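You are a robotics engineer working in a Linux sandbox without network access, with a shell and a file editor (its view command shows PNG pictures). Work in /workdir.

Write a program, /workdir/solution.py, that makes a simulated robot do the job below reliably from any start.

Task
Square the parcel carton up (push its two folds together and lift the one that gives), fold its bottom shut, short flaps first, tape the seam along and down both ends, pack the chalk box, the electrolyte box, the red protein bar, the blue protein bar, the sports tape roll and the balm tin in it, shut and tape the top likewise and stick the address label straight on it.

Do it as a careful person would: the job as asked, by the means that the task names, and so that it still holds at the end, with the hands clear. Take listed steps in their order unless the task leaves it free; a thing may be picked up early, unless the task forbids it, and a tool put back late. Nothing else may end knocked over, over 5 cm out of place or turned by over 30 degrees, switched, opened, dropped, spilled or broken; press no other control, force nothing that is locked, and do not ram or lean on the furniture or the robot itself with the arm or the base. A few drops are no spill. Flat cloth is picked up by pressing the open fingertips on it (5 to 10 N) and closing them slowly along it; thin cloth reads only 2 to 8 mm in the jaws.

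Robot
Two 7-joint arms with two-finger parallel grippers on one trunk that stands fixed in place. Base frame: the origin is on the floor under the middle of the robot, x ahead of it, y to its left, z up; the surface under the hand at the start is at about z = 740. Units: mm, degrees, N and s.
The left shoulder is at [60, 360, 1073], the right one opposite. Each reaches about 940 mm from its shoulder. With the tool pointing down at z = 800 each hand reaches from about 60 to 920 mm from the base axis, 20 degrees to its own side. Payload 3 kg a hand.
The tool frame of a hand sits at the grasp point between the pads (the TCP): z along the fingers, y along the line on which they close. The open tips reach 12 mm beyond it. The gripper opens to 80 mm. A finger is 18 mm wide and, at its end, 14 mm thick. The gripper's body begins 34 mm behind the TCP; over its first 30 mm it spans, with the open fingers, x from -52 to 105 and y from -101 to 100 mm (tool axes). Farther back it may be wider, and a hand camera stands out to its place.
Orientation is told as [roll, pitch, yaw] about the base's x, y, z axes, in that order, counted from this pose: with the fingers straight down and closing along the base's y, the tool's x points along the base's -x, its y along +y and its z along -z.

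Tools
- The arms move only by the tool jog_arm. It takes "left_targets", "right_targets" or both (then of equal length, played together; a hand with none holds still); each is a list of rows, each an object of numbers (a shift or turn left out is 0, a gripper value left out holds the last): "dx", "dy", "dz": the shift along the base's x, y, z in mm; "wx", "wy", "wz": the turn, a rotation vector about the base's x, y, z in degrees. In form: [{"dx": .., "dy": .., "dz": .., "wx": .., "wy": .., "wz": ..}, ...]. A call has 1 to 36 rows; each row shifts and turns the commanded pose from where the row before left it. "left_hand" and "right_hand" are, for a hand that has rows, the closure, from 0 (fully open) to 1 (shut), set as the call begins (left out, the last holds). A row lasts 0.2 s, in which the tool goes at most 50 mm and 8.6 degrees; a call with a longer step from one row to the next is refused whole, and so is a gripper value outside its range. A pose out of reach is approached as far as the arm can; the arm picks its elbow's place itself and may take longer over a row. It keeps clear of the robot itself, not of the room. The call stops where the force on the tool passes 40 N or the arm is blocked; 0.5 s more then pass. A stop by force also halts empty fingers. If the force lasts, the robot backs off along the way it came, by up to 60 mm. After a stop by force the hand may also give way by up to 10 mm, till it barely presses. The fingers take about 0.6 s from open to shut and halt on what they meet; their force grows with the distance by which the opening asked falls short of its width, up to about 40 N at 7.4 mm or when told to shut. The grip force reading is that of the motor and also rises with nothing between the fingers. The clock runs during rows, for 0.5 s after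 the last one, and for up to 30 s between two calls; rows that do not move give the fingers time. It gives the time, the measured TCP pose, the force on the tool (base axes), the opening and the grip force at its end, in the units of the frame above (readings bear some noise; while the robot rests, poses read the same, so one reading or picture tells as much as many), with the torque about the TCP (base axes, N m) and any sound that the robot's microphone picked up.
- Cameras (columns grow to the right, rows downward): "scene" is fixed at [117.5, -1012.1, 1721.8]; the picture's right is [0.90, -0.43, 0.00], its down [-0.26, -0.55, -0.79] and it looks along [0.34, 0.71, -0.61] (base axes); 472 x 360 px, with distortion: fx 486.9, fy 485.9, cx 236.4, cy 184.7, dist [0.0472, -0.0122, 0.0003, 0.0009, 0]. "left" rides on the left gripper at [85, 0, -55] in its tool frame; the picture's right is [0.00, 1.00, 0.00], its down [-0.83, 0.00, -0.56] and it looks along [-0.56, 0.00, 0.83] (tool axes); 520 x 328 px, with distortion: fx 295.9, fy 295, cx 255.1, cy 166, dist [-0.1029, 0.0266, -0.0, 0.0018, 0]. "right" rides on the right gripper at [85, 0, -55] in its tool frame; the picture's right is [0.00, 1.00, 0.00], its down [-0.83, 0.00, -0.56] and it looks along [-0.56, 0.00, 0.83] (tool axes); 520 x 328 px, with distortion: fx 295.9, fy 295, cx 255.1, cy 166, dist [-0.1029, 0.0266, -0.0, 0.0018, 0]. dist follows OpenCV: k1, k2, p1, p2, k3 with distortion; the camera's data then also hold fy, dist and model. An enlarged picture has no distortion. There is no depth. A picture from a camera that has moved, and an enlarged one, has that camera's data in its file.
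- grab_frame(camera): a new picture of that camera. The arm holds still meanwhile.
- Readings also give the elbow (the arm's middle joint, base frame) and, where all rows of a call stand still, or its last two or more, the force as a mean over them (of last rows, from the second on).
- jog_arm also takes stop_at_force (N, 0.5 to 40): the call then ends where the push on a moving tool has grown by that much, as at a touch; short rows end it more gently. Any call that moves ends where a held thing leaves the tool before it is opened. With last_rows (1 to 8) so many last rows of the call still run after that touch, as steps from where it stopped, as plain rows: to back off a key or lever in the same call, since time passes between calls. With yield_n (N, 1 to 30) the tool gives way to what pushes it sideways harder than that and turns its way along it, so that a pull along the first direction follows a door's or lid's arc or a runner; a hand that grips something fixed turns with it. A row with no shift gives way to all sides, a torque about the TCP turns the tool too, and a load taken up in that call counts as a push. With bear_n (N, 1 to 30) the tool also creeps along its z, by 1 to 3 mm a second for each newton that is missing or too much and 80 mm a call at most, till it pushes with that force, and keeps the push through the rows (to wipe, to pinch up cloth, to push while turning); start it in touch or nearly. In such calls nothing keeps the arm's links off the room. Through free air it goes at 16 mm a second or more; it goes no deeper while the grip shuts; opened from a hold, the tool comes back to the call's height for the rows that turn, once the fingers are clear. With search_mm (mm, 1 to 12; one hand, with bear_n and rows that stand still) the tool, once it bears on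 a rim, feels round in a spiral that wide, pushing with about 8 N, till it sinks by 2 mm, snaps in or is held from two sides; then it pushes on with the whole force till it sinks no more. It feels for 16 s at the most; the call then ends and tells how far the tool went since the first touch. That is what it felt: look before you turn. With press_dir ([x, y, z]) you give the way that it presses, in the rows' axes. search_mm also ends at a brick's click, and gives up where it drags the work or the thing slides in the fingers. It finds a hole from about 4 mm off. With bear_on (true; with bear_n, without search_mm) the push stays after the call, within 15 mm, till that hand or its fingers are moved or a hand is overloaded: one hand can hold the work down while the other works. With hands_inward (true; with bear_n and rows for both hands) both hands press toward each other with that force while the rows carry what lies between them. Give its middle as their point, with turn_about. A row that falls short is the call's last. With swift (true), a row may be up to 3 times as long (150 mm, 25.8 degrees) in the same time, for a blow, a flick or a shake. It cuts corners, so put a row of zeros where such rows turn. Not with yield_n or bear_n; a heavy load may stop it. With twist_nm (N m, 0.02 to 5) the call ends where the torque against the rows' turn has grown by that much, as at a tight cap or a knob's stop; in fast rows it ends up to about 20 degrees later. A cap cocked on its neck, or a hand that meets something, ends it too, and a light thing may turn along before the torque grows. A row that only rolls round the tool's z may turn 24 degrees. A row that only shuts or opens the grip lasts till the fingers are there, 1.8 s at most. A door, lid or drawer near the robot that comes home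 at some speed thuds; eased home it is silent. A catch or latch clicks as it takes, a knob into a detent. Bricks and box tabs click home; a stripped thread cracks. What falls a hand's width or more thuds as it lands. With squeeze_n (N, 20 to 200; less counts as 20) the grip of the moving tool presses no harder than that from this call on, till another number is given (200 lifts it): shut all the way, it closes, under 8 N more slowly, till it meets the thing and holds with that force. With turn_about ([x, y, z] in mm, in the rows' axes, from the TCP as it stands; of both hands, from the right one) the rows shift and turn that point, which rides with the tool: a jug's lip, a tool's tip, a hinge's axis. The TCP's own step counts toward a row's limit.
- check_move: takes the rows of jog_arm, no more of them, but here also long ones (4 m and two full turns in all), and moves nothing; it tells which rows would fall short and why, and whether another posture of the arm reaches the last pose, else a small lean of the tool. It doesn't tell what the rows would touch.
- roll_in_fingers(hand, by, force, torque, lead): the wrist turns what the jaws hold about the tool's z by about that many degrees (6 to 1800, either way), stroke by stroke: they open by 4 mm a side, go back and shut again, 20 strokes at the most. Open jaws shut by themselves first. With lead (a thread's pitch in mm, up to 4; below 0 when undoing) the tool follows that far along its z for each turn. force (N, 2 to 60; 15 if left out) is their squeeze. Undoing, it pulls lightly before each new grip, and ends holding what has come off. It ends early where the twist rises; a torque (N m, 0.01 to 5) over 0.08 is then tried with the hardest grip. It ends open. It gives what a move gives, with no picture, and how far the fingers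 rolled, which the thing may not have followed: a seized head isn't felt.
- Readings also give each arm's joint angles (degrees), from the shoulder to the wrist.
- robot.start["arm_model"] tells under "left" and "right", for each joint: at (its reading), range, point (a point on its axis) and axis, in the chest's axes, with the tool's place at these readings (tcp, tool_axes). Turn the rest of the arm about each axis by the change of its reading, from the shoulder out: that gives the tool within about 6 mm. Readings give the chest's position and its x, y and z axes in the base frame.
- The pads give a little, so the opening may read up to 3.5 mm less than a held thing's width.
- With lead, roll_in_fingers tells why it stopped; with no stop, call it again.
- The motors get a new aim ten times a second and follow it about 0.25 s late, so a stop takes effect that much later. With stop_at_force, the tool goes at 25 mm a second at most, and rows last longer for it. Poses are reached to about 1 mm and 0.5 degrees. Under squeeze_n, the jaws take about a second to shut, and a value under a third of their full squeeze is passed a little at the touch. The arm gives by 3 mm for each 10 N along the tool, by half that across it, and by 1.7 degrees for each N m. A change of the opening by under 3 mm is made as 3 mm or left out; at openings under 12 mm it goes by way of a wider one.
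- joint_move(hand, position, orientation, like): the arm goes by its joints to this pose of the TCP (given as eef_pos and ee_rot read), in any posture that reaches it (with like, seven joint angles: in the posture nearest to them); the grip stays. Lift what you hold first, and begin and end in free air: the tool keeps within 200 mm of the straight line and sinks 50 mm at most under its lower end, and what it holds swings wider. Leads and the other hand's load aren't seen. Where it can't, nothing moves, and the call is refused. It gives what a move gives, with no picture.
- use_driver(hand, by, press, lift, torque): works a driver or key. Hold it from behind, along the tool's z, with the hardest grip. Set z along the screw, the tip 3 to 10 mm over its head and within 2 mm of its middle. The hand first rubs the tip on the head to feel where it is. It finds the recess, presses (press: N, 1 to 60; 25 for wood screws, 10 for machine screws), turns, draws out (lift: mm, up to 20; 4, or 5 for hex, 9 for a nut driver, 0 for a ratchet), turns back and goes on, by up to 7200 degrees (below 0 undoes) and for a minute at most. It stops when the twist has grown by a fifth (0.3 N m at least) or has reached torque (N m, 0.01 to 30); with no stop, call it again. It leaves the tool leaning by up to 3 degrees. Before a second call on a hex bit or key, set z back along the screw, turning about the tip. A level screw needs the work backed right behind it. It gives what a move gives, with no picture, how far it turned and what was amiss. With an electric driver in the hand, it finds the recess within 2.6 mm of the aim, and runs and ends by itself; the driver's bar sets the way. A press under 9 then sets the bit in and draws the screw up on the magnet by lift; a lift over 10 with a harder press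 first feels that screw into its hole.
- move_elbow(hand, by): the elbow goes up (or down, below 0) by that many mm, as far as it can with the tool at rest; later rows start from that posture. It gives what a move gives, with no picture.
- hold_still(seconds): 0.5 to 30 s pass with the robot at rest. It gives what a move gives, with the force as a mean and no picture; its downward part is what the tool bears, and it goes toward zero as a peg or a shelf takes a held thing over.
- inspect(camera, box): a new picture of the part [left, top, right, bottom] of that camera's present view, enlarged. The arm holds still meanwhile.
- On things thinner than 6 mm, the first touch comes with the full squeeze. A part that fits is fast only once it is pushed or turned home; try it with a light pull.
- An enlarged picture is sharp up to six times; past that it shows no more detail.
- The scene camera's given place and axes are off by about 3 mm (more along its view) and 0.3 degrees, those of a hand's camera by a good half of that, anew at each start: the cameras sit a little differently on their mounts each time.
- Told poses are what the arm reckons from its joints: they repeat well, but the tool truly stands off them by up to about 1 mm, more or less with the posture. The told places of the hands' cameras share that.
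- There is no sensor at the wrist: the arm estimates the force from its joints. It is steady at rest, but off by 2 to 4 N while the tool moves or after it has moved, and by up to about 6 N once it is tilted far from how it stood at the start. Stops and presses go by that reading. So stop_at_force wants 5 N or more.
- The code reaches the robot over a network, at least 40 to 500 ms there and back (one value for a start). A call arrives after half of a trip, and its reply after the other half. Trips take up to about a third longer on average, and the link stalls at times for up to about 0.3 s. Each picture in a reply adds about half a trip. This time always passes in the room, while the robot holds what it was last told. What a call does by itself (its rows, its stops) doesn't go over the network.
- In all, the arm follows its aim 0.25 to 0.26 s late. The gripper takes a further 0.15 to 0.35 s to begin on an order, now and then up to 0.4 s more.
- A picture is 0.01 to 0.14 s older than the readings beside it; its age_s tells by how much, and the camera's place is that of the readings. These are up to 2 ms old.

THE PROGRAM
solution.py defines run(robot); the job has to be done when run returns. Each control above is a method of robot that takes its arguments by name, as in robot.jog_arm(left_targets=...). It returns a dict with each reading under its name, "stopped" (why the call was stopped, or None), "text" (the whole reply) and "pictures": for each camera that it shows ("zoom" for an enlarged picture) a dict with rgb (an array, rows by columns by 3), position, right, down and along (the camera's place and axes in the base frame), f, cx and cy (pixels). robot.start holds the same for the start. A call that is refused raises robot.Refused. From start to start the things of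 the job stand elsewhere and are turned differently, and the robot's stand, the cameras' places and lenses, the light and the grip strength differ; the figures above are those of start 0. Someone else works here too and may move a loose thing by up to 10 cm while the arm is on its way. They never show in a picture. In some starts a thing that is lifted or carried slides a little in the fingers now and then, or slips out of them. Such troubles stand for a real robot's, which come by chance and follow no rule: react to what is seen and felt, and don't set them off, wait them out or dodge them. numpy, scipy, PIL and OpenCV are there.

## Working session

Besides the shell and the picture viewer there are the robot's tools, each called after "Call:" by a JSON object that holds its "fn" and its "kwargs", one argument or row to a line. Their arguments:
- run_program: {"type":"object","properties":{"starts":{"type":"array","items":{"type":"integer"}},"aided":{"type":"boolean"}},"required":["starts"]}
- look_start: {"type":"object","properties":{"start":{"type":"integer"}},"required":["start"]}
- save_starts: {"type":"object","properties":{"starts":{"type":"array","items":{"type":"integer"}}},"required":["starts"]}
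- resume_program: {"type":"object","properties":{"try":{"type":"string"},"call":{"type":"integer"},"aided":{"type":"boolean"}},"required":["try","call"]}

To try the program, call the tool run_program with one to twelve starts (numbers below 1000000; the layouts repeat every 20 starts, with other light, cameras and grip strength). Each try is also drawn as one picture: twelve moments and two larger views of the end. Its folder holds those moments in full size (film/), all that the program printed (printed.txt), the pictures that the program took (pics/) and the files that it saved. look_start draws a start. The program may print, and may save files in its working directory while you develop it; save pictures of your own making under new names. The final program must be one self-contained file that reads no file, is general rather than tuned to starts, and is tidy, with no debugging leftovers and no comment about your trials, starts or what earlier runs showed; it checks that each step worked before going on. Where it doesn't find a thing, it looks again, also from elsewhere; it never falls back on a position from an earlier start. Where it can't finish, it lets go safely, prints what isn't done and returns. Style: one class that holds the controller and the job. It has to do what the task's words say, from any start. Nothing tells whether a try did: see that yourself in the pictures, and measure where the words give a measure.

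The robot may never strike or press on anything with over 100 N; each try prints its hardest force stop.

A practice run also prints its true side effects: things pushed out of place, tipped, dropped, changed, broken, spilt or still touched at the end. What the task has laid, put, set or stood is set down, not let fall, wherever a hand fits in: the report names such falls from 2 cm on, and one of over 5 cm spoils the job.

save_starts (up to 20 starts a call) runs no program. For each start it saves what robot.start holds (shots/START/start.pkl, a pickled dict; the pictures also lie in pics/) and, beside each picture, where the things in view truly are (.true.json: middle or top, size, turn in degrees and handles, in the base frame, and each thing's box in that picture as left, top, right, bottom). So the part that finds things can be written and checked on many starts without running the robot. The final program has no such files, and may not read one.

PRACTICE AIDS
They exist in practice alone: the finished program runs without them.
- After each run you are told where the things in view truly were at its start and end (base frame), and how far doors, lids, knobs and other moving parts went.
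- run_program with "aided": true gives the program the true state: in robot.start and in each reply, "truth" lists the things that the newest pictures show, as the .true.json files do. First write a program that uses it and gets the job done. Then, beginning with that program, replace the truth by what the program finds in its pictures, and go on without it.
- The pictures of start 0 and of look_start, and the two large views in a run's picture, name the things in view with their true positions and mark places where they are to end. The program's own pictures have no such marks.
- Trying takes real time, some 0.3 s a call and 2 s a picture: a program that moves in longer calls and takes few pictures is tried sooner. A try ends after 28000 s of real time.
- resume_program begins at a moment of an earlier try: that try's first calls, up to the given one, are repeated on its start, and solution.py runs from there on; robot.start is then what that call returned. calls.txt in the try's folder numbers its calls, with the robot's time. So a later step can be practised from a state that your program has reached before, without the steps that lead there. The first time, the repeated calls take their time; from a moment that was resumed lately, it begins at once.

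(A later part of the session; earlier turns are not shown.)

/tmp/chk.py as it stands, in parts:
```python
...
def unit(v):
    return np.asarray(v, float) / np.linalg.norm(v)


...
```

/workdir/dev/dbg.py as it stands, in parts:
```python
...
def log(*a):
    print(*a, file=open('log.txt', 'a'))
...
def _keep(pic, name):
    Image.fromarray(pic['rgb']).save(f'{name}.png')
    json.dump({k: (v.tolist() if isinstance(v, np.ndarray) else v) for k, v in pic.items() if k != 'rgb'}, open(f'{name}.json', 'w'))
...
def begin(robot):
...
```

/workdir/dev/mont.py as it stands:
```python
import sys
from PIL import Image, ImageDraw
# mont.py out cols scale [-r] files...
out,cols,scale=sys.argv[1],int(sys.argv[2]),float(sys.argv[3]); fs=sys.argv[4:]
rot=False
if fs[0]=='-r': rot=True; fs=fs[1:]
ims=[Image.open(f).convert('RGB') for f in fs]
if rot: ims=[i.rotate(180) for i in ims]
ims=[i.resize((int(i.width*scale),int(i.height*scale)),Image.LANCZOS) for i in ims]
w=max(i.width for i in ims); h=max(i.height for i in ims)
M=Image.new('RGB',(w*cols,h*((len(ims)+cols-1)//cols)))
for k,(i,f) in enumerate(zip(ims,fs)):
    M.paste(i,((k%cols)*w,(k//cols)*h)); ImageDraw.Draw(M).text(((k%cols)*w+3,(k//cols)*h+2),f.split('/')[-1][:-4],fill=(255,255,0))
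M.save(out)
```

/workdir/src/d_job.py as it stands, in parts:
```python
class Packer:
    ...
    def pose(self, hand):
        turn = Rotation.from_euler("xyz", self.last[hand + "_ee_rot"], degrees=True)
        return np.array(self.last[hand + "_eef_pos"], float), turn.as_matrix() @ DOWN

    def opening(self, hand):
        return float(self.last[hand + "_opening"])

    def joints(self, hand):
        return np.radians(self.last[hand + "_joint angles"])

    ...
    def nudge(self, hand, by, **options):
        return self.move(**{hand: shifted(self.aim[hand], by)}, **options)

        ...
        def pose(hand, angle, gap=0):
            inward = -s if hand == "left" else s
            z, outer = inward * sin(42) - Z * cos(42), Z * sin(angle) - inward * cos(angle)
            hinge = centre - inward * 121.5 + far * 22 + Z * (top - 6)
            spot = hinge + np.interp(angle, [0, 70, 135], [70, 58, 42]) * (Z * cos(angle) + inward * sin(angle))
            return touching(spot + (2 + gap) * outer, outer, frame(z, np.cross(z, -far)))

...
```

```bash
cd /workdir && cat dev/mk.py; cat dev/dbg.py | head -120; sed -n 1,140p src/a_head.py
```

```text
#!/usr/bin/env python3
"""mk.py [stop=N] [resume=runs/NNN_startX:step] [set='python'] [extra=file]"""
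import sys,glob,base64,pickle,ast
o=dict(a.split('=',1) for a in sys.argv[1:])
s=''.join(open(f).read() for f in sorted(glob.glob('/workdir/src/[a-y]_*.py')))+open('/workdir/dev/dbg.py').read()
if 'stop' in o: s+=f"STOP = {o['stop']}\n"
if 'resume' in o:
    d,k=o['resume'].split(':'); b=open(f'/workdir/runs/{d}/state{k}.pkl','rb').read()
    s+=f"RESUME = {base64.b64encode(b)!r}\n"; print('resume try',d,'call',pickle.loads(b)['n'])
if 'set' in o: s+=o['set']+'\n'
if 'extra' in o: s+=open(o['extra']).read()
ast.parse(s); open('/workdir/solution.py','w').write(s)


# ---- DEBUG ----
import json, time, pickle, base64, traceback
from PIL import Image
ARM_MODEL = {'left': {'at': [1.29, -12.35, 0.11, 143.59, -0.06, 48.71, 1.34], 'range': [[-164.0, 164.0], [-99.0, 99.0], [-164.0, 164.0], [6.0, 174.0], [-164.0, 164.0], [-33.0, 179.0], [-209.0, 119.0]], 'point': [[60.0, 360.0, 0.0], [60.0, 360.0, 0.0], [-7.6, 361.5, 308.7], [73.0, 359.5, 326.3], [416.0, 351.3, 135.3], [416.0, 351.3, 135.3], [504.1, 349.2, 28.3]], 'axis': [[0.0, 0.0, -1.0], [0.0225, 0.9997, 0.0], [0.2139, -0.0048, -0.9768], [0.0244, 0.9997, 0.0004], [-0.7518, 0.0181, 0.6592], [0.0251, 0.9997, 0.0012], [-0.0009, -0.0012, 1.0]], 'slides': [False, False, False, False, False, False, False], 'tcp': [504.2, 349.3, -71.7], 'tool_axes': [[-1.0, 0.0018, -0.0009], [0.0018, 1.0, 0.0012], [0.0009, 0.0012, -1.0]]}, 'right': {'at': [30.84, -3.15, 4.28, 127.99, 0.32, 55.28, 34.98], 'range': [[-164.0, 164.0], [-99.0, 99.0], [-164.0, 164.0], [6.0, 174.0], [-164.0, 164.0], [-33.0, 179.0], [-209.0, 119.0]], 'point': [[60.0, -360.0, 0.0], [60.0, -360.0, 0.0], [45.1, -368.9, 315.5], [112.5, -321.5, 320.0], [409.2, -113.6, 168.3], [409.2, -113.6, 168.3], [481.1, -63.4, 61.1]], 'axis': [[0.0, 0.0, 1.0], [-0.5126, 0.8586, 0.0], [-0.0471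, -0.0281, 0.9985], [-0.5752, 0.818, -0.0041], [0.6726, 0.4701, -0.5715], [-0.5726, 0.8198, 0.0005], [-0.0023, -0.001, -1.0]], 'slides': [False, False, False, False, False, False, False], 'tcp': [480.9, -63.5, -38.9], 'tool_axes': [[-1.0, 0.0008, 0.0023], [0.0008, 1.0, -0.001], [-0.0023, -0.001, -1.0]]}}
MAXT = 4; PICS = True; JOINTS = (); STOP = None; RESUME = None; TORQUE = ()
PAL = dict(table=(60,90,110),grey=(128,128,128),card=(190,140,90),red=(255,0,0),green=(0,200,0),blue=(0,0,255),purple=(170,0,220),yellow=(255,255,0),orange=(255,130,0),white=(255,255,255),black=(0,0,0),hidden=(255,170,200))
SHAPES = dict(FLAT=FLAT, LYING=LYING_TUBE, STANDING=STANDING_TUBE, SIDE=ON_ITS_SIDE, **{f'{n}{t}': d[t] for n, d in dict(OPEN=OPEN, HALF=HALF_OPEN, SHUT=SHUT).items() for t in d})
def shape_name(t): return [n for n, s in SHAPES.items() if s is t][0]
def log(*a):
    print(*a, file=open('log.txt', 'a'))
class Stop(BaseException): pass
class Proxy:
    def __init__(s, r): s.r = r; s.n = 0; s.start = r.start; s.Refused = r.Refused; s.heard = []; s.T = {}
    def __getattr__(s, name):
        def call(**k):
            s.n += 1
            try: rep = getattr(s.r, name)(**k)
            except s.Refused as w: log('   refused', name, str(w)[:100]); raise
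            s.heard += [l.split(':', 1)[-1].strip() for l in rep['text'].split('\n') if 'heard' in l]
            if name == 'grab_frame': s.T = {t['name']: t for t in rep.get('truth', [])}
            if rep['stopped'] and not k.get('stop_at_force'): log('   STOPPED #%d' % s.n, name, rep['stopped'][:150])
            return rep
        return call
def _keep(pic, name):
    Image.fromarray(pic['rgb']).save(f'{name}.png')
    json.dump({k: (v.tolist() if isinstance(v, np.ndarray) else v) for k, v in pic.items() if k != 'rgb'}, open(f'{name}.json', 'w'))
def _state(self):
    return dict(n=self.robot.n, cameras=self.cameras, poses=self.poses, shape=shape_name(self.things['carton']), site=self.site, loads={h: tuple(l) for h, l in self.loads.items()}, aim=self.aim,
                extra={k: v for k, v in vars(self).items() if k not in ('robot', 'last', 'arms', 'aim', 'loads', 'cameras', 'things', 'poses', 'site', 'raw', 'steps', 'truths', 'pic')}, model=self.robot.start['arm_model'])
def _trace(self, tag, cam='scene'):
    self.k = getattr(self, 'k', 0) + 1
    if tag.startswith('=='):
        self.step = getattr(self, 'step', -1) + 1
        pickle.dump(_state(self), open(f'state{self.step}.pkl', 'wb'))
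        log(tag, 'step', self.step, '#%d' % self.robot.n, 't%.0f' % self.last['clock'])
        if STOP is not None and self.step >= STOP: raise Stop
        return
    T = {}
    if PICS and cam:
        _keep(self.robot.grab_frame(camera=cam)['pictures'][cam], f't{self.k:03d}_' + tag.split()[0]); T = self.robot.T
    c = T.get('parcel carton', {})
    if tag.startswith('inhand') and 'red tape gun' in T:
        g = T['red tape gun']; p, R = self.pose('right'); a, b = [GUN_GRIP + GUN_TOOL @ R.T @ (np.array(x) - p) for x in (g['centre'], g['handles'][0])]; tag += ' true %s %s' % (a.round(), b.round())
    ang = {''.join(w[0] for w in n.split()[2:]) if not n.startswith('parcel carton b') else 'k' + ''.join(w[0] for w in n.split()[3:]): t['now'] for n, t in T.items() if 'now' in t}
    f = lambda h: str(np.round(self.last[h + '_wrist_force']).astype(int).tolist()).replace(' ', '') + (' T' + str(np.round(self.last[h + '_ft_torque'], 2).tolist()).replace(' ', '') if h in TORQUE else '') + ' o%.1f' % self.opening(h) + (' g%.0f' % self.last[h + '_grasp_force'] if tag.startswith('lifted') and h == 'right' else '') + ' m%.0f' % np.degrees(np.minimum(self.joints(h) - self.arms[h].low, self.arms[h].high - self.joints(h))).min()
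    log(f'{self.k}', tag, '#%d t%.0f' % (self.robot.n, self.last['clock']), *([[int(x) for x in c['centre']], c.get('yaw'), c.get('tilt')] if c else []), ' '.join(f'{k}={v:.0f}' for k, v in sorted(ang.items()) if abs(v) > 2.5 and abs(v - 90) > 2.5), 'L', f('left'), 'R', f('right'), *dict.fromkeys(self.robot.heard))
    self.robot.heard = []
def _true(self, name, pose):
    T = self.truths
    if name != 'carton':
        t = [t for n, t in T.items() if n.endswith({'label': 'address label'}.get(name, name))]
        return '' if not t or name == 'leaflet' else 'err %.1f %.1f %.1f' % (*(pose[:2] - t[0]['centre'][:2]), wrap(pose[2] - t[0]['yaw'], 90))
    s = shape_name(self.things[name]); cs = []; ss = []
    if s == 'FLAT' and 'parcel carton' in T:
        t = T['parcel carton']; return 'err %.1f %.1f %.1f' % (*(pose[:2] - t['centre'][:2] - 85 * level(t['yaw'])[:2]), wrap(pose[2] - t['yaw'], 90))
    if s[:4] in ('OPEN', 'HALF', 'SHUT'):
        for n, t in T.items():
            if 'flap' in n and 'pivot' in t:
                ax = unit(vec(*t['axis'][:2], 0)); long = n.split()[2] in ('front', 'back'); nr = np.cross(ax, Z)
                cs.append(min([vec(*t['pivot'][:2], 0) + k * nr * (87 if long else 121.5) for k in (1, -1)], key=lambda p: np.linalg.norm(p[:2] - pose[:2])))
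                if long: ss.append(wrap(pose[2] - heading(ax), 180))
        if cs: return 'err %.1f %.1f %.1f' % (*(pose[:2] - np.mean(cs, 0)[:2]), np.mean(ss) if ss else np.nan)
    return ' '.join('%.0f' % t['now'] for n, t in T.items() if 'now' in t and 'flap' not in n)
def _seen(self, name, matches, views):
    self.k = getattr(self, 'k', 0) + 1
    quality, pose, thing = max(matches, key=lambda m: m[0])
    if name in self.fallen:
        log('      forms', *['%.2f' % max([m[0] for m in matches if m[2] is f] + [0]) for f in FORMS[name]], *[(t['centre'], t['yaw'], t['tilt']) for n, t in self.truths.items() if n.endswith(name)])
    log(f'{self.k}   see', shape_name(thing) if name == 'carton' else name, 'q%.2f' % quality, None if pose is None else pose.round().astype(int).tolist(), '' if pose is None else _true(self, name, pose), '' if quality >= thing.least else 'FAIL')
    if len(views) <= 2:
        ims = []
        for v in views:
            im = np.array([PAL[c] for c in COLOURS], np.uint8)[v.colour]; raw = self.raw.get(id(v.colour), im).copy()
            if pose is not None:
                w, c = silhouette(v, thing.shape(*pose[3:]), pose); m = (c > 127).astype(np.uint8); e = m - cv2.erode(m, np.ones((3, 3))); im[w][e > 0] = raw[w][e > 0] = (0, 255, 255)
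            ims.append(np.vstack([raw, im]))
        Image.fromarray(np.hstack(ims)).save(f's{self.k:03d}_{name.split()[0]}.png')
        pickle.dump(dict(name=name, shape=shape_name(self.things['carton']), pose=pose, before=self.poses.get(name), views=[tuple(v) for v in views], truth=self.truths), open(f's{self.k:03d}.pkl', 'wb'))
        self.truths = {}
_snap = Packer.snap; _look = Packer.look
def _snap2(self, hand):
    pic = _snap(self, hand); self.truths.update(self.robot.T); self.pic = pic
    return pic
def _look2(self, hand):
    v = _look(self, hand); p = self.pic
    self.raw = dict(list(self.raw.items())[-3:]); self.raw[id(v.colour)] = cv2.undistort(p['rgb'], np.array([[p['f'], 0, p['cx']], [0, p['fy'], p['cy']], [0, 0, 1]]), np.array(p['dist'])); del self.pic
    return v
def _planned(self, hand, room, path):
    if room < 8: log('      plan', hand, 'room %.0f' % room, path[0][0].round())
_move = Packer.move; _tj = Packer.turn_joints
def _move2(self, *a, **k):
    try: return _move(self, *a, **k)
    finally:
        for h in JOINTS:
            if h in k: log('      q', h[0], np.degrees(self.joints(h)).round().astype(int).tolist(), self.pose(h)[0].round().astype(int).tolist())
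def _tj2(self, hand, goal, *a):
    _tj(self, hand, goal, *a)
    if hand in JOINTS: log('      J', np.degrees(goal).round().astype(int).tolist(), '->', np.degrees(self.joints(hand)).round().astype(int).tolist())
def _trouble(self):
    log('TROUBLE', *[f'{f.name}:{f.lineno}' for f in traceback.extract_tb(__import__('sys').exc_info()[2])][1:-1], repr(__import__('sys').exc_info()[1])[:200]); self.trace('trouble')
    for h in HANDS: log('    ', h, self.pose(h)[0].round().astype(int).tolist(), np.degrees(self.joints(h)).round().astype(int).tolist())
    self.troubles = getattr(self, 'troubles', 0) + 1
    if self.troubles > MAXT: raise Stop
def _inside(self, name, view, spots):
    self.k += 1; c, s, far = self.place('carton'); t = [t for n, t in self.truths.items() if n.endswith(name)]
    log(self.k, '  inside', name, '%.4f' % spots, *[('true', int((t['centre'] - c) @ s), int((t['centre'] - c) @ far), int(t['centre'][2] - TABLE), int(wrap(t['yaw'] - heading(s), 90)), t['tilt']) for t in t])
    Image.fromarray(np.vstack([self.raw[id(view.colour)], np.array([PAL[c] for c in COLOURS], np.uint8)[view.colour]])).save(f's{self.k:03d}_inside.png'); self.truths = {}
Packer.trace = _trace; Packer.seen = _seen; Packer.planned = _planned; Packer.snap = _snap2; Packer.look = _look2; Packer.move = _move2; Packer.turn_joints = _tj2; Packer.trouble = _trouble; Packer.inside = _inside
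def begin(robot):
    S = pickle.loads(base64.b64decode(RESUME)) if RESUME else None
    if 'arm_model' not in robot.start: robot.start['arm_model'] = S['model'] if S else ARM_MODEL
    b = Packer(Proxy(robot)); b.raw = {}; b.truths = {}
    if S:
        b.robot.n = S['n']; b.things['carton'] = SHAPES[S['shape']]; vars(b).update(S['extra']); b.step -= 1
        for k in ('cameras', 'poses', 'site', 'aim'): setattr(b, k, S[k])
        b.loads = {h: Load(*l) for h, l in S['loads'].items()}
        steps = b.steps; first = b.step + 1; b.steps = lambda: steps()[first:]
    return b
"""Erects, packs, tapes and labels a parcel carton with two arms.

Lengths are in mm, angles in degrees. A hand's pose is (place of the TCP, tool axes); a thing's pose is (x, y, yaw).
At the carton, s runs along its seam to the robot's left, and far runs across the seam, away from the robot.
"""
from collections import namedtuple
from functools import partial

import cv2
import numpy as np
from scipy.optimize import minimize
from scipy.spatial import cKDTree
from scipy.spatial.transform import Rotation

HANDS = ("left", "right")
OTHER = dict(left="right", right="left")
X, Y, Z = np.eye(3)
DOWN = np.diag([-1.0, 1.0, -1.0])   # the tool's axes at roll = pitch = yaw = 0
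CAMERA = np.array([85.0, 0, -55])   # in the tool's axes
TABLE = 740.0

Arm = namedtuple("Arm", "at low high points axes tcp tool")
View = namedtuple("View", "colour warmth eye lens")
Thing = namedtuple("Thing", "shape weights patch starts bodies ground least marks", defaults=[()])
Load = namedtuple("Load", "name seat grip points width")    # the last two: its outline and its width in the jaws
Item = namedtuple("Item", "length width height colour side floor middle reach tilt")


class Trouble(Exception):
    """A step did not work."""


# ---- geometry ----

def vec(*a):
    return np.array(a, float)


def unit(v):
    return np.asarray(v, float) / np.linalg.norm(v)


def sin(deg):
    return np.sin(np.radians(deg))


def cos(deg):
    return np.cos(np.radians(deg))


def level(deg):
    """The horizontal direction with this heading."""
    return vec(cos(deg), sin(deg), 0)


def heading(v):
    return float(np.degrees(np.arctan2(v[1], v[0])))


def wrap(deg, period=360):
    return (deg + period / 2) % period - period / 2


def rot(axis, deg):
    return Rotation.from_rotvec(unit(axis) * deg, degrees=True).as_matrix()


def frame(z, y):
    """Axes with this z, and y as near to the given one as may be."""
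    z = unit(z)
    y = unit(y - z * (y @ z))
    return np.column_stack([np.cross(y, z), y, z])


def lean(toward, deg, camera_behind=True):
    """Fingers down, tips leaning toward a direction, jaws closing level; the camera ahead or behind."""
    y = np.cross(Z, toward)
    return frame(toward * sin(deg) - Z * cos(deg), y if camera_behind else -y)


def viewpoint(target, toward, slant, distance):
    """The hand's pose in which its camera looks at a target, slanting so many degrees from plumb toward a direction."""
    tool = lean(toward, slant - 34)
    return target - (toward * sin(slant) - Z * cos(slant)) * distance - tool @ CAMERA, tool


def overlook(spot):
    """The hand's pose in which its camera looks down on a spot of the table and on what lies around that."""
    return viewpoint(spot, X, np.interp(spot[0], [450, 900], [5, 30]), 500)


def touching(spot, outward, tool):
    """The pose in which the foremost corner of the shut fingers lies on a spot of a face."""
    corner = vec(9, 14, 12) * np.clip(-tool.T @ outward / 0.15, -1, 1)
    return spot - tool @ vec(corner[0], corner[1], 12), tool


def between(a, b, step, turn):
    """How many steps lead from pose a to pose b."""
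    angle = np.degrees(Rotation.from_matrix(b[1] @ a[1].T).magnitude())
    return max(1, int(np.ceil(np.linalg.norm(b[0] - a[0]) / step)), int(np.ceil(angle / turn)))


def blend(a, b, n):
    """n poses that lead evenly from a to b."""
    turn = Rotation.from_matrix(b[1] @ a[1].T).as_rotvec()
    return [(a[0] + (b[0] - a[0]) * k, Rotation.from_rotvec(turn * k).as_matrix() @ a[1])
            for k in np.arange(1, n + 1) / n]


def shifted(pose, by):
    return pose[0] + by, pose[1]


def placed(points, pose):
    """Points given in a thing's own axes, when it stands on the table at a pose."""
    c, s = cos(pose[2]), sin(pose[2])
    return np.asarray(points) @ [[c, s, 0], [-s, c, 0], [0, 0, 1]] + (*pose[:2], TABLE)


def moved(grip, seat, goal):
    """Where a hand's grip on a thing comes to be, when that goes from one pose to another."""
    turn = rot(Z, goal[2] - seat[2])
    return vec(*goal[:2], 0) + turn @ (grip[0] - (*seat[:2], 0)), turn @ grip[1]


def block(length, width, low, high, at=(0, 0)):
    return np.array([[at[0] + i * length / 2, at[1] + j * width / 2, z]
                     for z in (low, high) for i in (-1, 1) for j in (-1, 1)], float)


def disc(diameter, low, high, at=(0, 0)):
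    return np.array([level(a) * diameter / 2 + (*at, z) for z in (low, high) for a in range(0, 360, 20)])


def distance(points, bodies, pose):
    """How far points keep from a thing, whose bodies are (x, y, half length, half width, rounding, height, taper)."""
    x, y, z = np.moveaxis((points - (*pose[:2], TABLE)) @ rot(Z, pose[2]), -1, 0)
    gaps = []
    for u, v, length, width, rounding, height, taper in bodies:
```

```bash
cd /workdir && sed -n 120,200p dev/dbg.py; cat > dev/x3.py <<'E'
def run(robot):
    b = begin(robot)
    s = unit(b.pose('right')[1][:, 2] * (1, 1, 0))
    s = -unit(b.pose('left')[1][:, 2] * (1, 1, 0)); far = np.cross(s, Z)
    def show(tag, cams=('left', 'right')):
        for c in cams:
            _keep(b.robot.grab_frame(camera=c)['pictures'][c], f'x{tag}_{c}')
        t = b.robot.T.get('address label', {})
        f = lambda h: np.round([np.dot(b.last[h + '_wrist_force'], a) for a in (s, far, Z)], 1).tolist()
        log(tag, 'L', f('left'), 'R', f('right'), 'Rpos', b.pose('right')[0].round(1), 'o', b.opening('right'), 'T', np.round(b.last['right_ft_torque'], 2), t.get('centre'), t.get('yaw'), t.get('tilt'), np.degrees(b.joints('right')).round().tolist(), b.robot.heard)
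        b.robot.heard = []
    log('s', s, 'tool', b.pose('right')[1].round(2).tolist(), 'left', b.pose('left')[0])
    show('00', ('left', 'right', 'scene'))
    for k in range(11):
        why = b.nudge('right', (-s * 32 + Z * 8) / 11, may_stop=True)
        show('%02d' % (k + 1))
        if why: log(why); break
E
python3 dev/mk.py extra=dev/x3.py
```

```text
    return b
def run(robot):
    b = begin(robot); t0 = time.process_time()
    try: b.run()
    except Stop: pass
    except Exception: log(traceback.format_exc()); raise
    log('end t%.0f cpu %.0f' % (b.last['clock'], time.process_time() - t0))
```

Call:
{"fn": "resume_program", "kwargs": {
  "try": "113_start251",
  "call": 626,
  "aided": true
}}

```text
start 251: the program ran to its end; ended at 1285 s after 15 calls; force stops 1, the hardest at 130 N; side effects: member label is still touched; starter right is still touched; picture: runs/114_start251/film.png
truly, at the start (base frame, mm): parcel carton middle [492.0, -54.0, 742.0], turned -77.0 degrees; chalk box middle [648.0, 121.0, 757.0], turned -161.0 degrees; parcel carton inside top [449.0, -64.0, 828.0], turned -77.0 degrees; electrolyte box middle [674.0, 250.0, 753.0], turned 44.0 degrees; red protein bar middle [470.0, 219.0, 749.0], turned 99.0 degrees; blue protein bar middle [731.0, 18.0, 749.0], turned -64.0 degrees; balm tin middle [555.0, 301.0, 751.0], turned 106.0 degrees; address label middle [570.0, -622.0, 815.0], turned -68.0 degrees; parcel carton back top flap middle [622.0, -198.0, 752.0], turned to 0.0 degrees (shut 90.0, open 0.0); parcel carton back wall middle [531.0, -219.0, 752.0], turned to 178.0 degrees (shut 90.0, open 0.0); red tape gun middle [513.0, -440.0, 769.0], turned 0.0 degrees; parcel carton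 back bottom flap middle [439.0, -240.0, 752.0], turned to 0.0 degrees (shut 90.0, open 0.0); leaflet middle [904.0, -72.0, 873.0], turned -86.0 degrees; parcel carton front top flap middle [583.0, -32.0, 742.0], turned to 0.0 degrees (shut 90.0, open 0.0); parcel carton left top flap middle [572.0, 1.0, 749.0], turned to 0.0 degrees (shut 90.0, open 0.0); parcel carton left wall middle [484.0, -19.0, 749.0], turned to 2.0 degrees (shut 90.0, open 0.0)
truly, at the end (base frame, mm): red protein bar middle [504.0, -61.0, 779.0], turned 29.0 degrees; address label middle [501.0, -55.0, 862.0], turned 26.0 degrees; parcel carton back top flap middle [501.0, -65.0, 843.0], turned to 90.3 degrees (shut 90.0, open 0.0); parcel carton left top flap middle [502.0, 25.0, 839.0], turned to 90.0 degrees (shut 90.0, open 0.0); parcel carton back wall middle [463.0, -86.0, 792.0], turned to 90.1 degrees (shut 90.0, open 0.0); parcel carton front top flap middle [578.0, -24.0, 843.0], turned to 90.2 degrees (shut 90.0, open 0.0); parcel carton left wall middle [482.0, 63.0, 792.0], turned to 89.9 degrees (shut 90.0, open 0.0); red tape gun middle [517.0, -439.0, 769.0], turned 2.0 degrees; leaflet middle [904.0, -72.0, 873.0], turned -86.0 degrees
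truly, parts that move: parcel carton back top flap turns from 90 (shut) to 0 (open) degrees: 0 at the start, -2.1 to 90.3 on the way, 90.3 at the end; parcel carton back wall turns from 90 (shut) to 0 (open) degrees: 178 at the start, 47.8 to 178 on the way, 90.1 at the end; parcel carton back bottom flap turns from 90 (shut) to 0 (open) degrees: 0 at the start, -2.3 to 90.3 on the way, 90 at the end; parcel carton front top flap turns from 90 (shut) to 0 (open) degrees: 0 at the start, -2.1 to 90.3 on the way, 90.2 at the end; parcel carton left top flap turns from 90 (shut) to 0 (open) degrees: 0 at the start, 0 to 120.1 on the way, 90 at the end; parcel carton left wall turns from 90 (shut) to 0 (open) degrees: 2 at the start, 2 to 132.2 on the way, 89.9 at the end; parcel carton left bottom flap turns from 90 (shut) to 0 (open) degrees: 0 at the start, -0.6 to 120.4 on the way, 89.7 at the end; parcel carton front bottom flap turns from 90 (shut) to 0 (open) degrees: 0 at the start, -2.4 to 90.3 on the way, 90 at the end
```

```bash
cd /workdir && cat runs/114_start251/log.txt; ls runs/114_start251/*.png; cd runs/114_start251 && python3 ../../dev/mont.py /tmp/m.png 2 1.2 x00_left.png x00_right.png x03_left.png x03_right.png x04_left.png x04_right.png
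```

```text
s [-0.449319    0.89337139  0.        ] tool [[-0.96, -0.29, 0.0], [-0.19, 0.62, 0.76], [-0.22, 0.73, -0.65]] left [479.6 -19.6 860.3]
00 L [-0.4, -2.3, 7.7] R [13.7, -5.6, 36.2] Rpos [513.2 -89.8 892.5] o 16.4 T [-2.63 -0.02 -0.76] [499.0, -49.0, 866.0] 26.0 26 [28.0, 14.0, -7.0, 135.0, 83.0, 47.0, -65.0] []
01 L [-0.8, -2.4, 7.2] R [17.3, -6.2, 36.5] Rpos [513.4 -90.3 893.2] o 16.4 T [-2.46 -0.01 -0.88] [499.0, -49.0, 866.0] 26.0 27 [28.0, 14.0, -7.0, 135.0, 83.0, 47.0, -65.0] []
02 L [-4.6, -1.8, 7.6] R [17.5, -3.9, 35.1] Rpos [514.9 -92.4 893.3] o 16.4 T [-2.33  0.07 -0.71] [500.0, -52.0, 866.0] 26.0 27 [28.0, 14.0, -7.0, 135.0, 83.0, 48.0, -65.0] []
03 L [-4.4, -2.1, 7.7] R [21.2, -4.3, 35.0] Rpos [515.2 -93.1 893.9] o 16.4 T [-2.18  0.15 -0.87] [500.0, -52.0, 866.0] 26.0 27 [27.0, 14.0, -7.0, 135.0, 83.0, 48.0, -65.0] []
   STOPPED #13 jog_arm stopped in row 1 (right hand): the force on the tool passed its limit at 130 N (the readings are from after the stop); the commanded pose is now the m
04 L [-0.6, -1.1, 2.1] R [-1.4, -1.4, 1.9] Rpos [ 517.6 -101.6  887.6] o 16.4 T [-0.21 -0.05  0.03] [501.0, -55.0, 862.0] 26.0 20 [27.0, 14.0, -7.0, 135.0, 83.0, 48.0, -66.0] []
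stopped in row 1 (right hand): the force on the tool passed its limit at 130 N (the readings are from after the stop); the commanded pose is now the measured one
runs/114_start251/film.png
runs/114_start251/x00_left.png
runs/114_start251/x00_right.png
runs/114_start251/x00_scene.png
runs/114_start251/x01_left.png
runs/114_start251/x01_right.png
runs/114_start251/x02_left.png
runs/114_start251/x02_right.png
runs/114_start251/x03_left.png
runs/114_start251/x03_right.png
runs/114_start251/x04_left.png
runs/114_start251/x04_right.png
```

View /tmp/m.png

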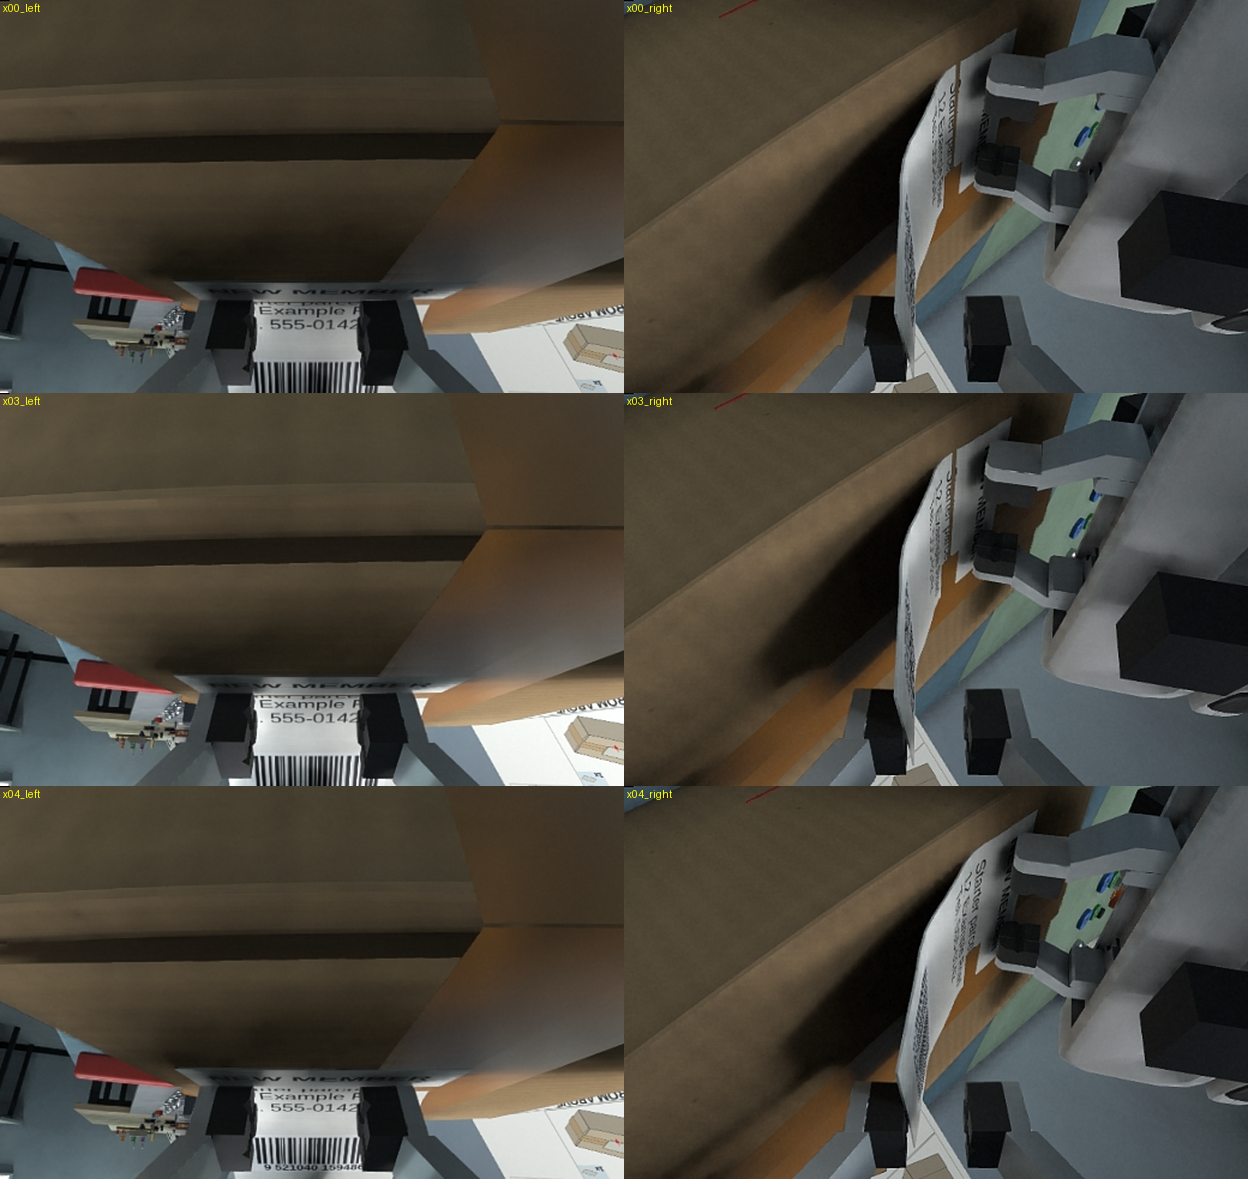

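```bash
cd /workdir && for f in $(ls runs/09[4-9]*/log.txt runs/1*/log.txt); do a=$(grep -E "^[0-9]+ label " $f | tail -1 | awk '{print $3,$4}'); b=$(grep -E "^[0-9]+ press " $f | tail -1 | sed 's/.* L /L /'); [ -n "$b" ] && echo "$(echo $f | cut -d/ -f2) $a $b"; done | sort -k2,3 | awk '{print $1,$2,$3,$5,$9}' | column -c 200; sed -n 1,20p src/b_arm.py; grep -n "UPRIGHT\b" src/c_see.py | head -5; grep -n "HALF_\(L\|W\)\|LENGTH\|WIDTH" src/c_see.py | head
```

```text
# ---- the arms: each function works on many postures at once ----

def hull(opening):
    """Points on the outside of a hand, in the tool's axes."""
    return np.vstack([block(18, opening, 12, 12), block(18, opening + 28, 12, 12), block(20, opening + 50, -20, -20),
                      *[block(50, width, -100, -37) for width in (204, 140, 70)], block(26, 36, -80, -44, (-39, 0)),
                      block(25, 25, -77, -53, (92, 0)), block(40, 176, -150, -150)[:4],
                      disc(100, -150, -150)[:18:2], disc(140, -230, -230)[:18:2]])


def wrist(pose, base):
    """Points round the underside of the wrist, which stands off from the tool's axis toward the base and inward."""
    toward = frame(pose[1][:, 2], (base - pose[0]) * (1, 1, 0))[:, 1]
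    inward = unit(np.cross(Z, toward)) * np.sign(base[1])
    ring = pose[0] - 207 * pose[1][:, 2] + 88 * toward + disc(115, -55, -55)[:18:2]
    return np.vstack([ring, ring + 68 * inward])


def read_arm(model, chest):
204:ON_LEGS, UPRIGHT = 189, 105         # the height of the carton's upper hinges: on its open top flaps, or on its bottom
294:        for top in (ON_LEGS, UPRIGHT)}
331:STUCK_LABEL = THINGS["label"]._replace(shape=lambda: [block(114, 76, UPRIGHT, UPRIGHT)])
365:def leeway(name, pose, sites, seam=SEAM, work=WORK_ROOM, form=OPEN[UPRIGHT]):bash: column: command not found
```

```bash
cd /workdir && for f in $(ls runs/09[0-9]*/log.txt runs/1*/log.txt); do a=$(grep -E "^[0-9]+ label " $f | tail -1 | awk '{print $3,$4}'); b=$(grep -E "^[0-9]+ press " $f | tail -1 | sed 's/.* L /L /'); [ -n "$b" ] && echo "$(echo $f | cut -d/ -f2 | sed 's/_start/_/') $a $b"; done | sort -k2,3 | awk '{printf "%s %s %s %s | ", $1,$2,$3,$9}'; echo; sed -n 200,300p src/c_see.py
```

```text
090_129 -1 0 [0,-2,0] | 092_149 -1 0 [2,3,1] | 094_149 -1 0 [1,2,1] | 094_169 -1 0 [-3,0,1] | 097_189 -1 0 [1,1,-1] | 099_209 -1 0 [-2,-1,-3] | 104_229 -1 0 [0,-2,4] | 108_246 -1 0 [-2,-2,-2] | 091_151 1 -20 [-6,9,26] | 096_111 1 -20 [4,-2,6] | 098_191 1 -20 [-9,5,26] | 100_211 1 -20 [4,-5,7] | 090_122 1 0 [-1,1,1] | 090_130 1 0 [-1,-4,-1] | 090_134 1 0 [2,-2,3] | 090_138 1 0 [1,-1,0] | 090_139 1 0 [1,-1,-1] | 091_140 1 0 [2,-2,0] | 091_141 1 0 [2,-3,1] | 091_143 1 0 [1,0,1] | 091_145 1 0 [-1,1,2] | 091_146 1 0 [-2,0,2] | 091_148 1 0 [1,-2,8] | 091_153 1 0 [3,0,3] | 091_154 1 0 [1,2,0] | 091_155 1 0 [1,0,1] | 092_143 1 0 [0,1,-1] | 092_153 1 0 [1,0,3] | 092_156 1 0 [-1,2,1] | 092_159 1 0 [-2,1,2] | 094_166 1 0 [1,1,-1] | 096_172 1 0 [-1,0,2] | 096_173 1 0 [-1,0,2] | 096_174 1 0 [2,-1,-1] | 096_176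 1 0 [-2,0,2] | 096_177 1 0 [-1,1,-1] | 096_178 1 0 [-3,-2,1] | 096_179 1 0 [0,-1,1] | 097_175 1 0 [2,-2,0] | 097_180 1 0 [0,-5,0] | 097_181 1 0 [1,1,3] | 097_183 1 0 [-2,-3,-1] | 097_184 1 0 [5,2,2] | 097_186 1 0 [-4,-1,2] | 098_194 1 0 [1,-1,3] | 098_196 1 0 [2,-4,1] | 098_197 1 0 [2,1,1] | 098_198 1 0 [0,0,3] | 098_202 1 0 [3,0,1] | 099_190 1 0 [0,-4,3] | 099_192 1 0 [0,0,0] | 099_193 1 0 [0,-1,0] | 099_199 1 0 [0,0,0] | 099_200 1 0 [1,3,0] | 099_201 1 0 [0,0,1] | 099_203 1 0 [0,1,3] | 099_205 1 0 [-2,0,5] | 099_208 1 0 [1,-3,3] | 100_210 1 0 [2,1,3] | 100_212 1 0 [1,0,0] | 100_213 1 0 [2,1,0] | 100_215 1 0 [1,0,3] | 100_217 1 0 [-3,2,0] | 100_222 1 0 [2,-3,2] | 104_230 1 0 [0,-3,4] | 104_235 1 0 [0,0,8] | 104_236 1 0 [1,2,8] | 104_238 1 0 [3,-2,3] | 104_240 1 0 [2,-2,4] | 104_244 1 0 [0,-1,6] | 107_232 1 0 [3,1,5] | 107_235 1 0 [0,-1,8] | 107_237 1 0 [0,0,4] | 107_239 1 0 [0,-3,6] | 107_241 1 0 [-1,0,8] | 107_242 1 0 [0,-3,4] | 107_245 1 0 [3,-3,6] | 107_246 1 0 [-3,-1,-4] | 108_228 1 0 [3,0,3] | 108_230 1 0 [-1,-3,7] | 108_232 1 0 [2,2,4] | 108_235 1 0 [-1,0,7] | 108_237 1 0 [0,0,4] | 108_241 1 0 [0,-2,6] | 108_243 1 0 [-4,0,4] | 109_232 1 0 [4,1,3] | 109_235 1 0 [-2,0,7] | 109_243 1 0 [-3,-2,6] | 112_228 1 0 [2,0,4] | 112_232 1 0 [2,1,4] | 112_237 1 0 [-1,1,4] | 112_239 1 0 [0,-3,7] | 112_245 1 0 [2,-2,4] | 096_167 1 20 [1,-1,8] | 097_187 1 20 [-6,2,22] | 099_207 1 20 [-7,2,26] | 


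# ---- the things ----

ON_LEGS, UPRIGHT = 189, 105         # the height of the carton's upper hinges: on its open top flaps, or on its bottom
GUN_GRIP = vec(-45, -17.5, 29)      # in the gun's axes: x toward the roller, y toward the blade's side
GUN_ROLLER = vec(141.5, -50.5, 29)
GUN_TOOL = rot(Y, -24) @ np.diag([1.0, -1.0, -1.0])
GUN_HULL = np.vstack([disc(116, 0, 58, (35, 8.5))[::3], block(26, 26, 0, 56, GUN_ROLLER[:2]),
                      [(-155, -17, 12), (-100, -17, 12), (90, -20, 0)]])
GUN_HAND = GUN_GRIP + hull(50) @ GUN_TOOL.T
BRACE_POSTURE = (-30, 42, 65, 105, -3, 68, -116)
TAPE_POSTURE = (-86, 58, 98, 131, -112, 16, 70)
PARK_POSTURE = (10, -38, -4, 135, 6, 78, -64)

# The items go on two piles, one on each side of the seam: floor is the height that one lies at, middle and reach
# are how far its middle and the TCP are off the seam, and tilt is how far the fingers lean toward the near wall.
ITEMS = {
    "chalk box": Item(70, 50, 34, "white", 1, 4, 46, 23, -3),
    "electrolyte box": Item(82, 46, 26, "green", -1, 4, 38, 38, 12),
    "red protein bar": Item(90, 32, 19, "red", -1, 30, 36, 37, 12),
    "blue protein bar": Item(90, 32, 19, "blue", -1, 49, 36, 37, 12),
    "sports tape roll": Item(52, 52, 25, "purple", 1, 38, 38, 34, 10),
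    "balm tin": Item(52, 52, 22, "yellow", 1, 63, 38, 36, 12)}


def weights(rest, **given):
    """How much each colour speaks for a thing."""
    return {**dict.fromkeys(COLOURS, rest), "table": -1, "hidden": 0, **given}


def tube(slant, height):
    """The four walls of the carton, sheared to a slant and standing on end."""
    corners = [121.5 * i * X + 87.5 * j * level(slant) for i, j in ((1, 1), (1, -1), (-1, -1), (-1, 1))]
    return [np.array([a, b, a + Z * height, b + Z * height]) for a, b in zip(corners, corners[1:] + corners[:1])]


def lying_tube(slant):
    return [wall[:, [0, 2, 1]] + (0, -135.5, 1.5 + 87.5 * sin(slant)) for wall in tube(slant, 271)]


def flap(top, outward, angle):
    """The flap on the side with this heading, folded in by an angle."""
    reach, width = (121.5, 170) if outward % 180 == 0 else (87, 240)
    out, side = level(outward), level(outward + 90)
    return np.array([out * reach + side * k * width / 2 + Z * (top - 2) + r * (Z * cos(angle) - out * sin(angle))
                     for k in (-1, 1) for r in (0, 85)])


def open_carton(top, *angles):
    """The walls, with the near and the far flap and, if there are four angles, the left and the right one."""
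    see_through = top == ON_LEGS and len(angles) == 4
    walls = tube(90, top - 2) if see_through else [block(246, 177, 0, top - 2)]
    return walls + [flap(top, *both) for both in zip((90, 270, 0, 180), angles)]


def carton(shape, starts, length, width, height):
    return Thing(shape, weights(-0.2, card=1, orange=0.3, yellow=0), (["card"], height / 2, 15000, 1e6), starts,
                 [(0, 0, length / 2, width / 2, 0, height, 0)], 0, 0.85)


def item(it, on_edge=False):
    round_one = it.length == it.width
    part = disc(it.length, 0, it.height) if round_one else block(it.length, it.width, 0, it.height)
    body = (0, 0, it.length / 2, it.height) if round_one else (it.length / 2, it.width / 2, 0, it.height)
    if on_edge:
        part, body = part[:, [0, 2, 1]] + (0, -it.height / 2, it.width / 2), (it.length / 2, it.height / 2, 0, it.width)
    printed = dict(white=0, grey=int(it.colour == "white"), black=0)
    return Thing(lambda: [part], weights(-1, **{**printed, it.colour: 1}), ([it.colour], it.height / 2, 300, 12000),
                 [(0, 0, yaw) for yaw in ((0,) if round_one and not on_edge else (0, 60, 120))],
                 [(0, 0, *body, 0)], 0.6, 0.76 if it.colour == "white" else 0.65)


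def barrier(height):
    """All that lies to the right of a line, up to a height."""
    return Thing(None, None, None, [], [(0, -500, 2000, 500, 0, height, 0)], 0, 0)


def around(x, y):
    """Guesses for a thing's pose at any yaw, from a patch that lies at this place on it."""
    return [(*-placed((x, y, 0), (0, 0, yaw))[:2], yaw) for yaw in range(0, 360, 45)]


def fallen_gun(handle, bodies, least, *marks):
    x, y, height = handle.mean(0)
    return Thing(lambda: [handle], weights(-1, red=1), (["red"], height, 1000, 9000), around(x, y), bodies, 0.01, least,
                 marks)


FLAT = carton(lambda: [block(410, 101, 0, 9), block(404, 271, 0, 9)], [(0, 0, -90)], 410, 271, 12)
LYING_TUBE = carton(lying_tube, [(0, 0, -90, 45)], 370, 271, 150)
STANDING_TUBE = carton(partial(tube, height=271), [(0, 0, 115, 50), (0, 0, 115, 90)], 330, 180, 271)
ON_ITS_SIDE = carton(lambda: [block(246, 189, 0, 177)], [(0, 0, -70)], 246, 189, 177)
OPEN = {top: carton(partial(open_carton, top), [(0, 0, 115, 0, 0, 0, 0)], 246, 177, top + 84)
        for top in (ON_LEGS, UPRIGHT)}
HALF_OPEN = {top: thing._replace(starts=[(0, 0, 115, 0, 0)]) for top, thing in OPEN.items()}
SHUT = {top: carton(lambda top=top: [block(246, 177, 0, top)], [(0, 0, 115)], 246, 177, top) for top in OPEN}
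THINGS = {
    "carton": FLAT,
    "tape gun": Thing(lambda: [disc(75, 53, 54, (35, 8.5)), block(130, 21, 12, 46, (-87, -17.5))],
                      weights(-0.5, red=1), (["red"], 53, 3000, 9000), [(-35, -8, 0)],
```

```bash
cd /workdir; ls runs | head -20 | tr '\n' ' '; ls runs/001*/ runs/002*/ | head -40
```

```text
003_start4 004_start4 005_start19 006_start19 007_start19 008_start19 009_start19 010_start19 011_start19 012_start19 013_start19 014_start19 015_start19 016_start19 017_start19 018_start19 019_start19 020_start2 021_start2 022_start2 ls: cannot access 'runs/001*/': No such file or directory
ls: cannot access 'runs/002*/': No such file or directory
```

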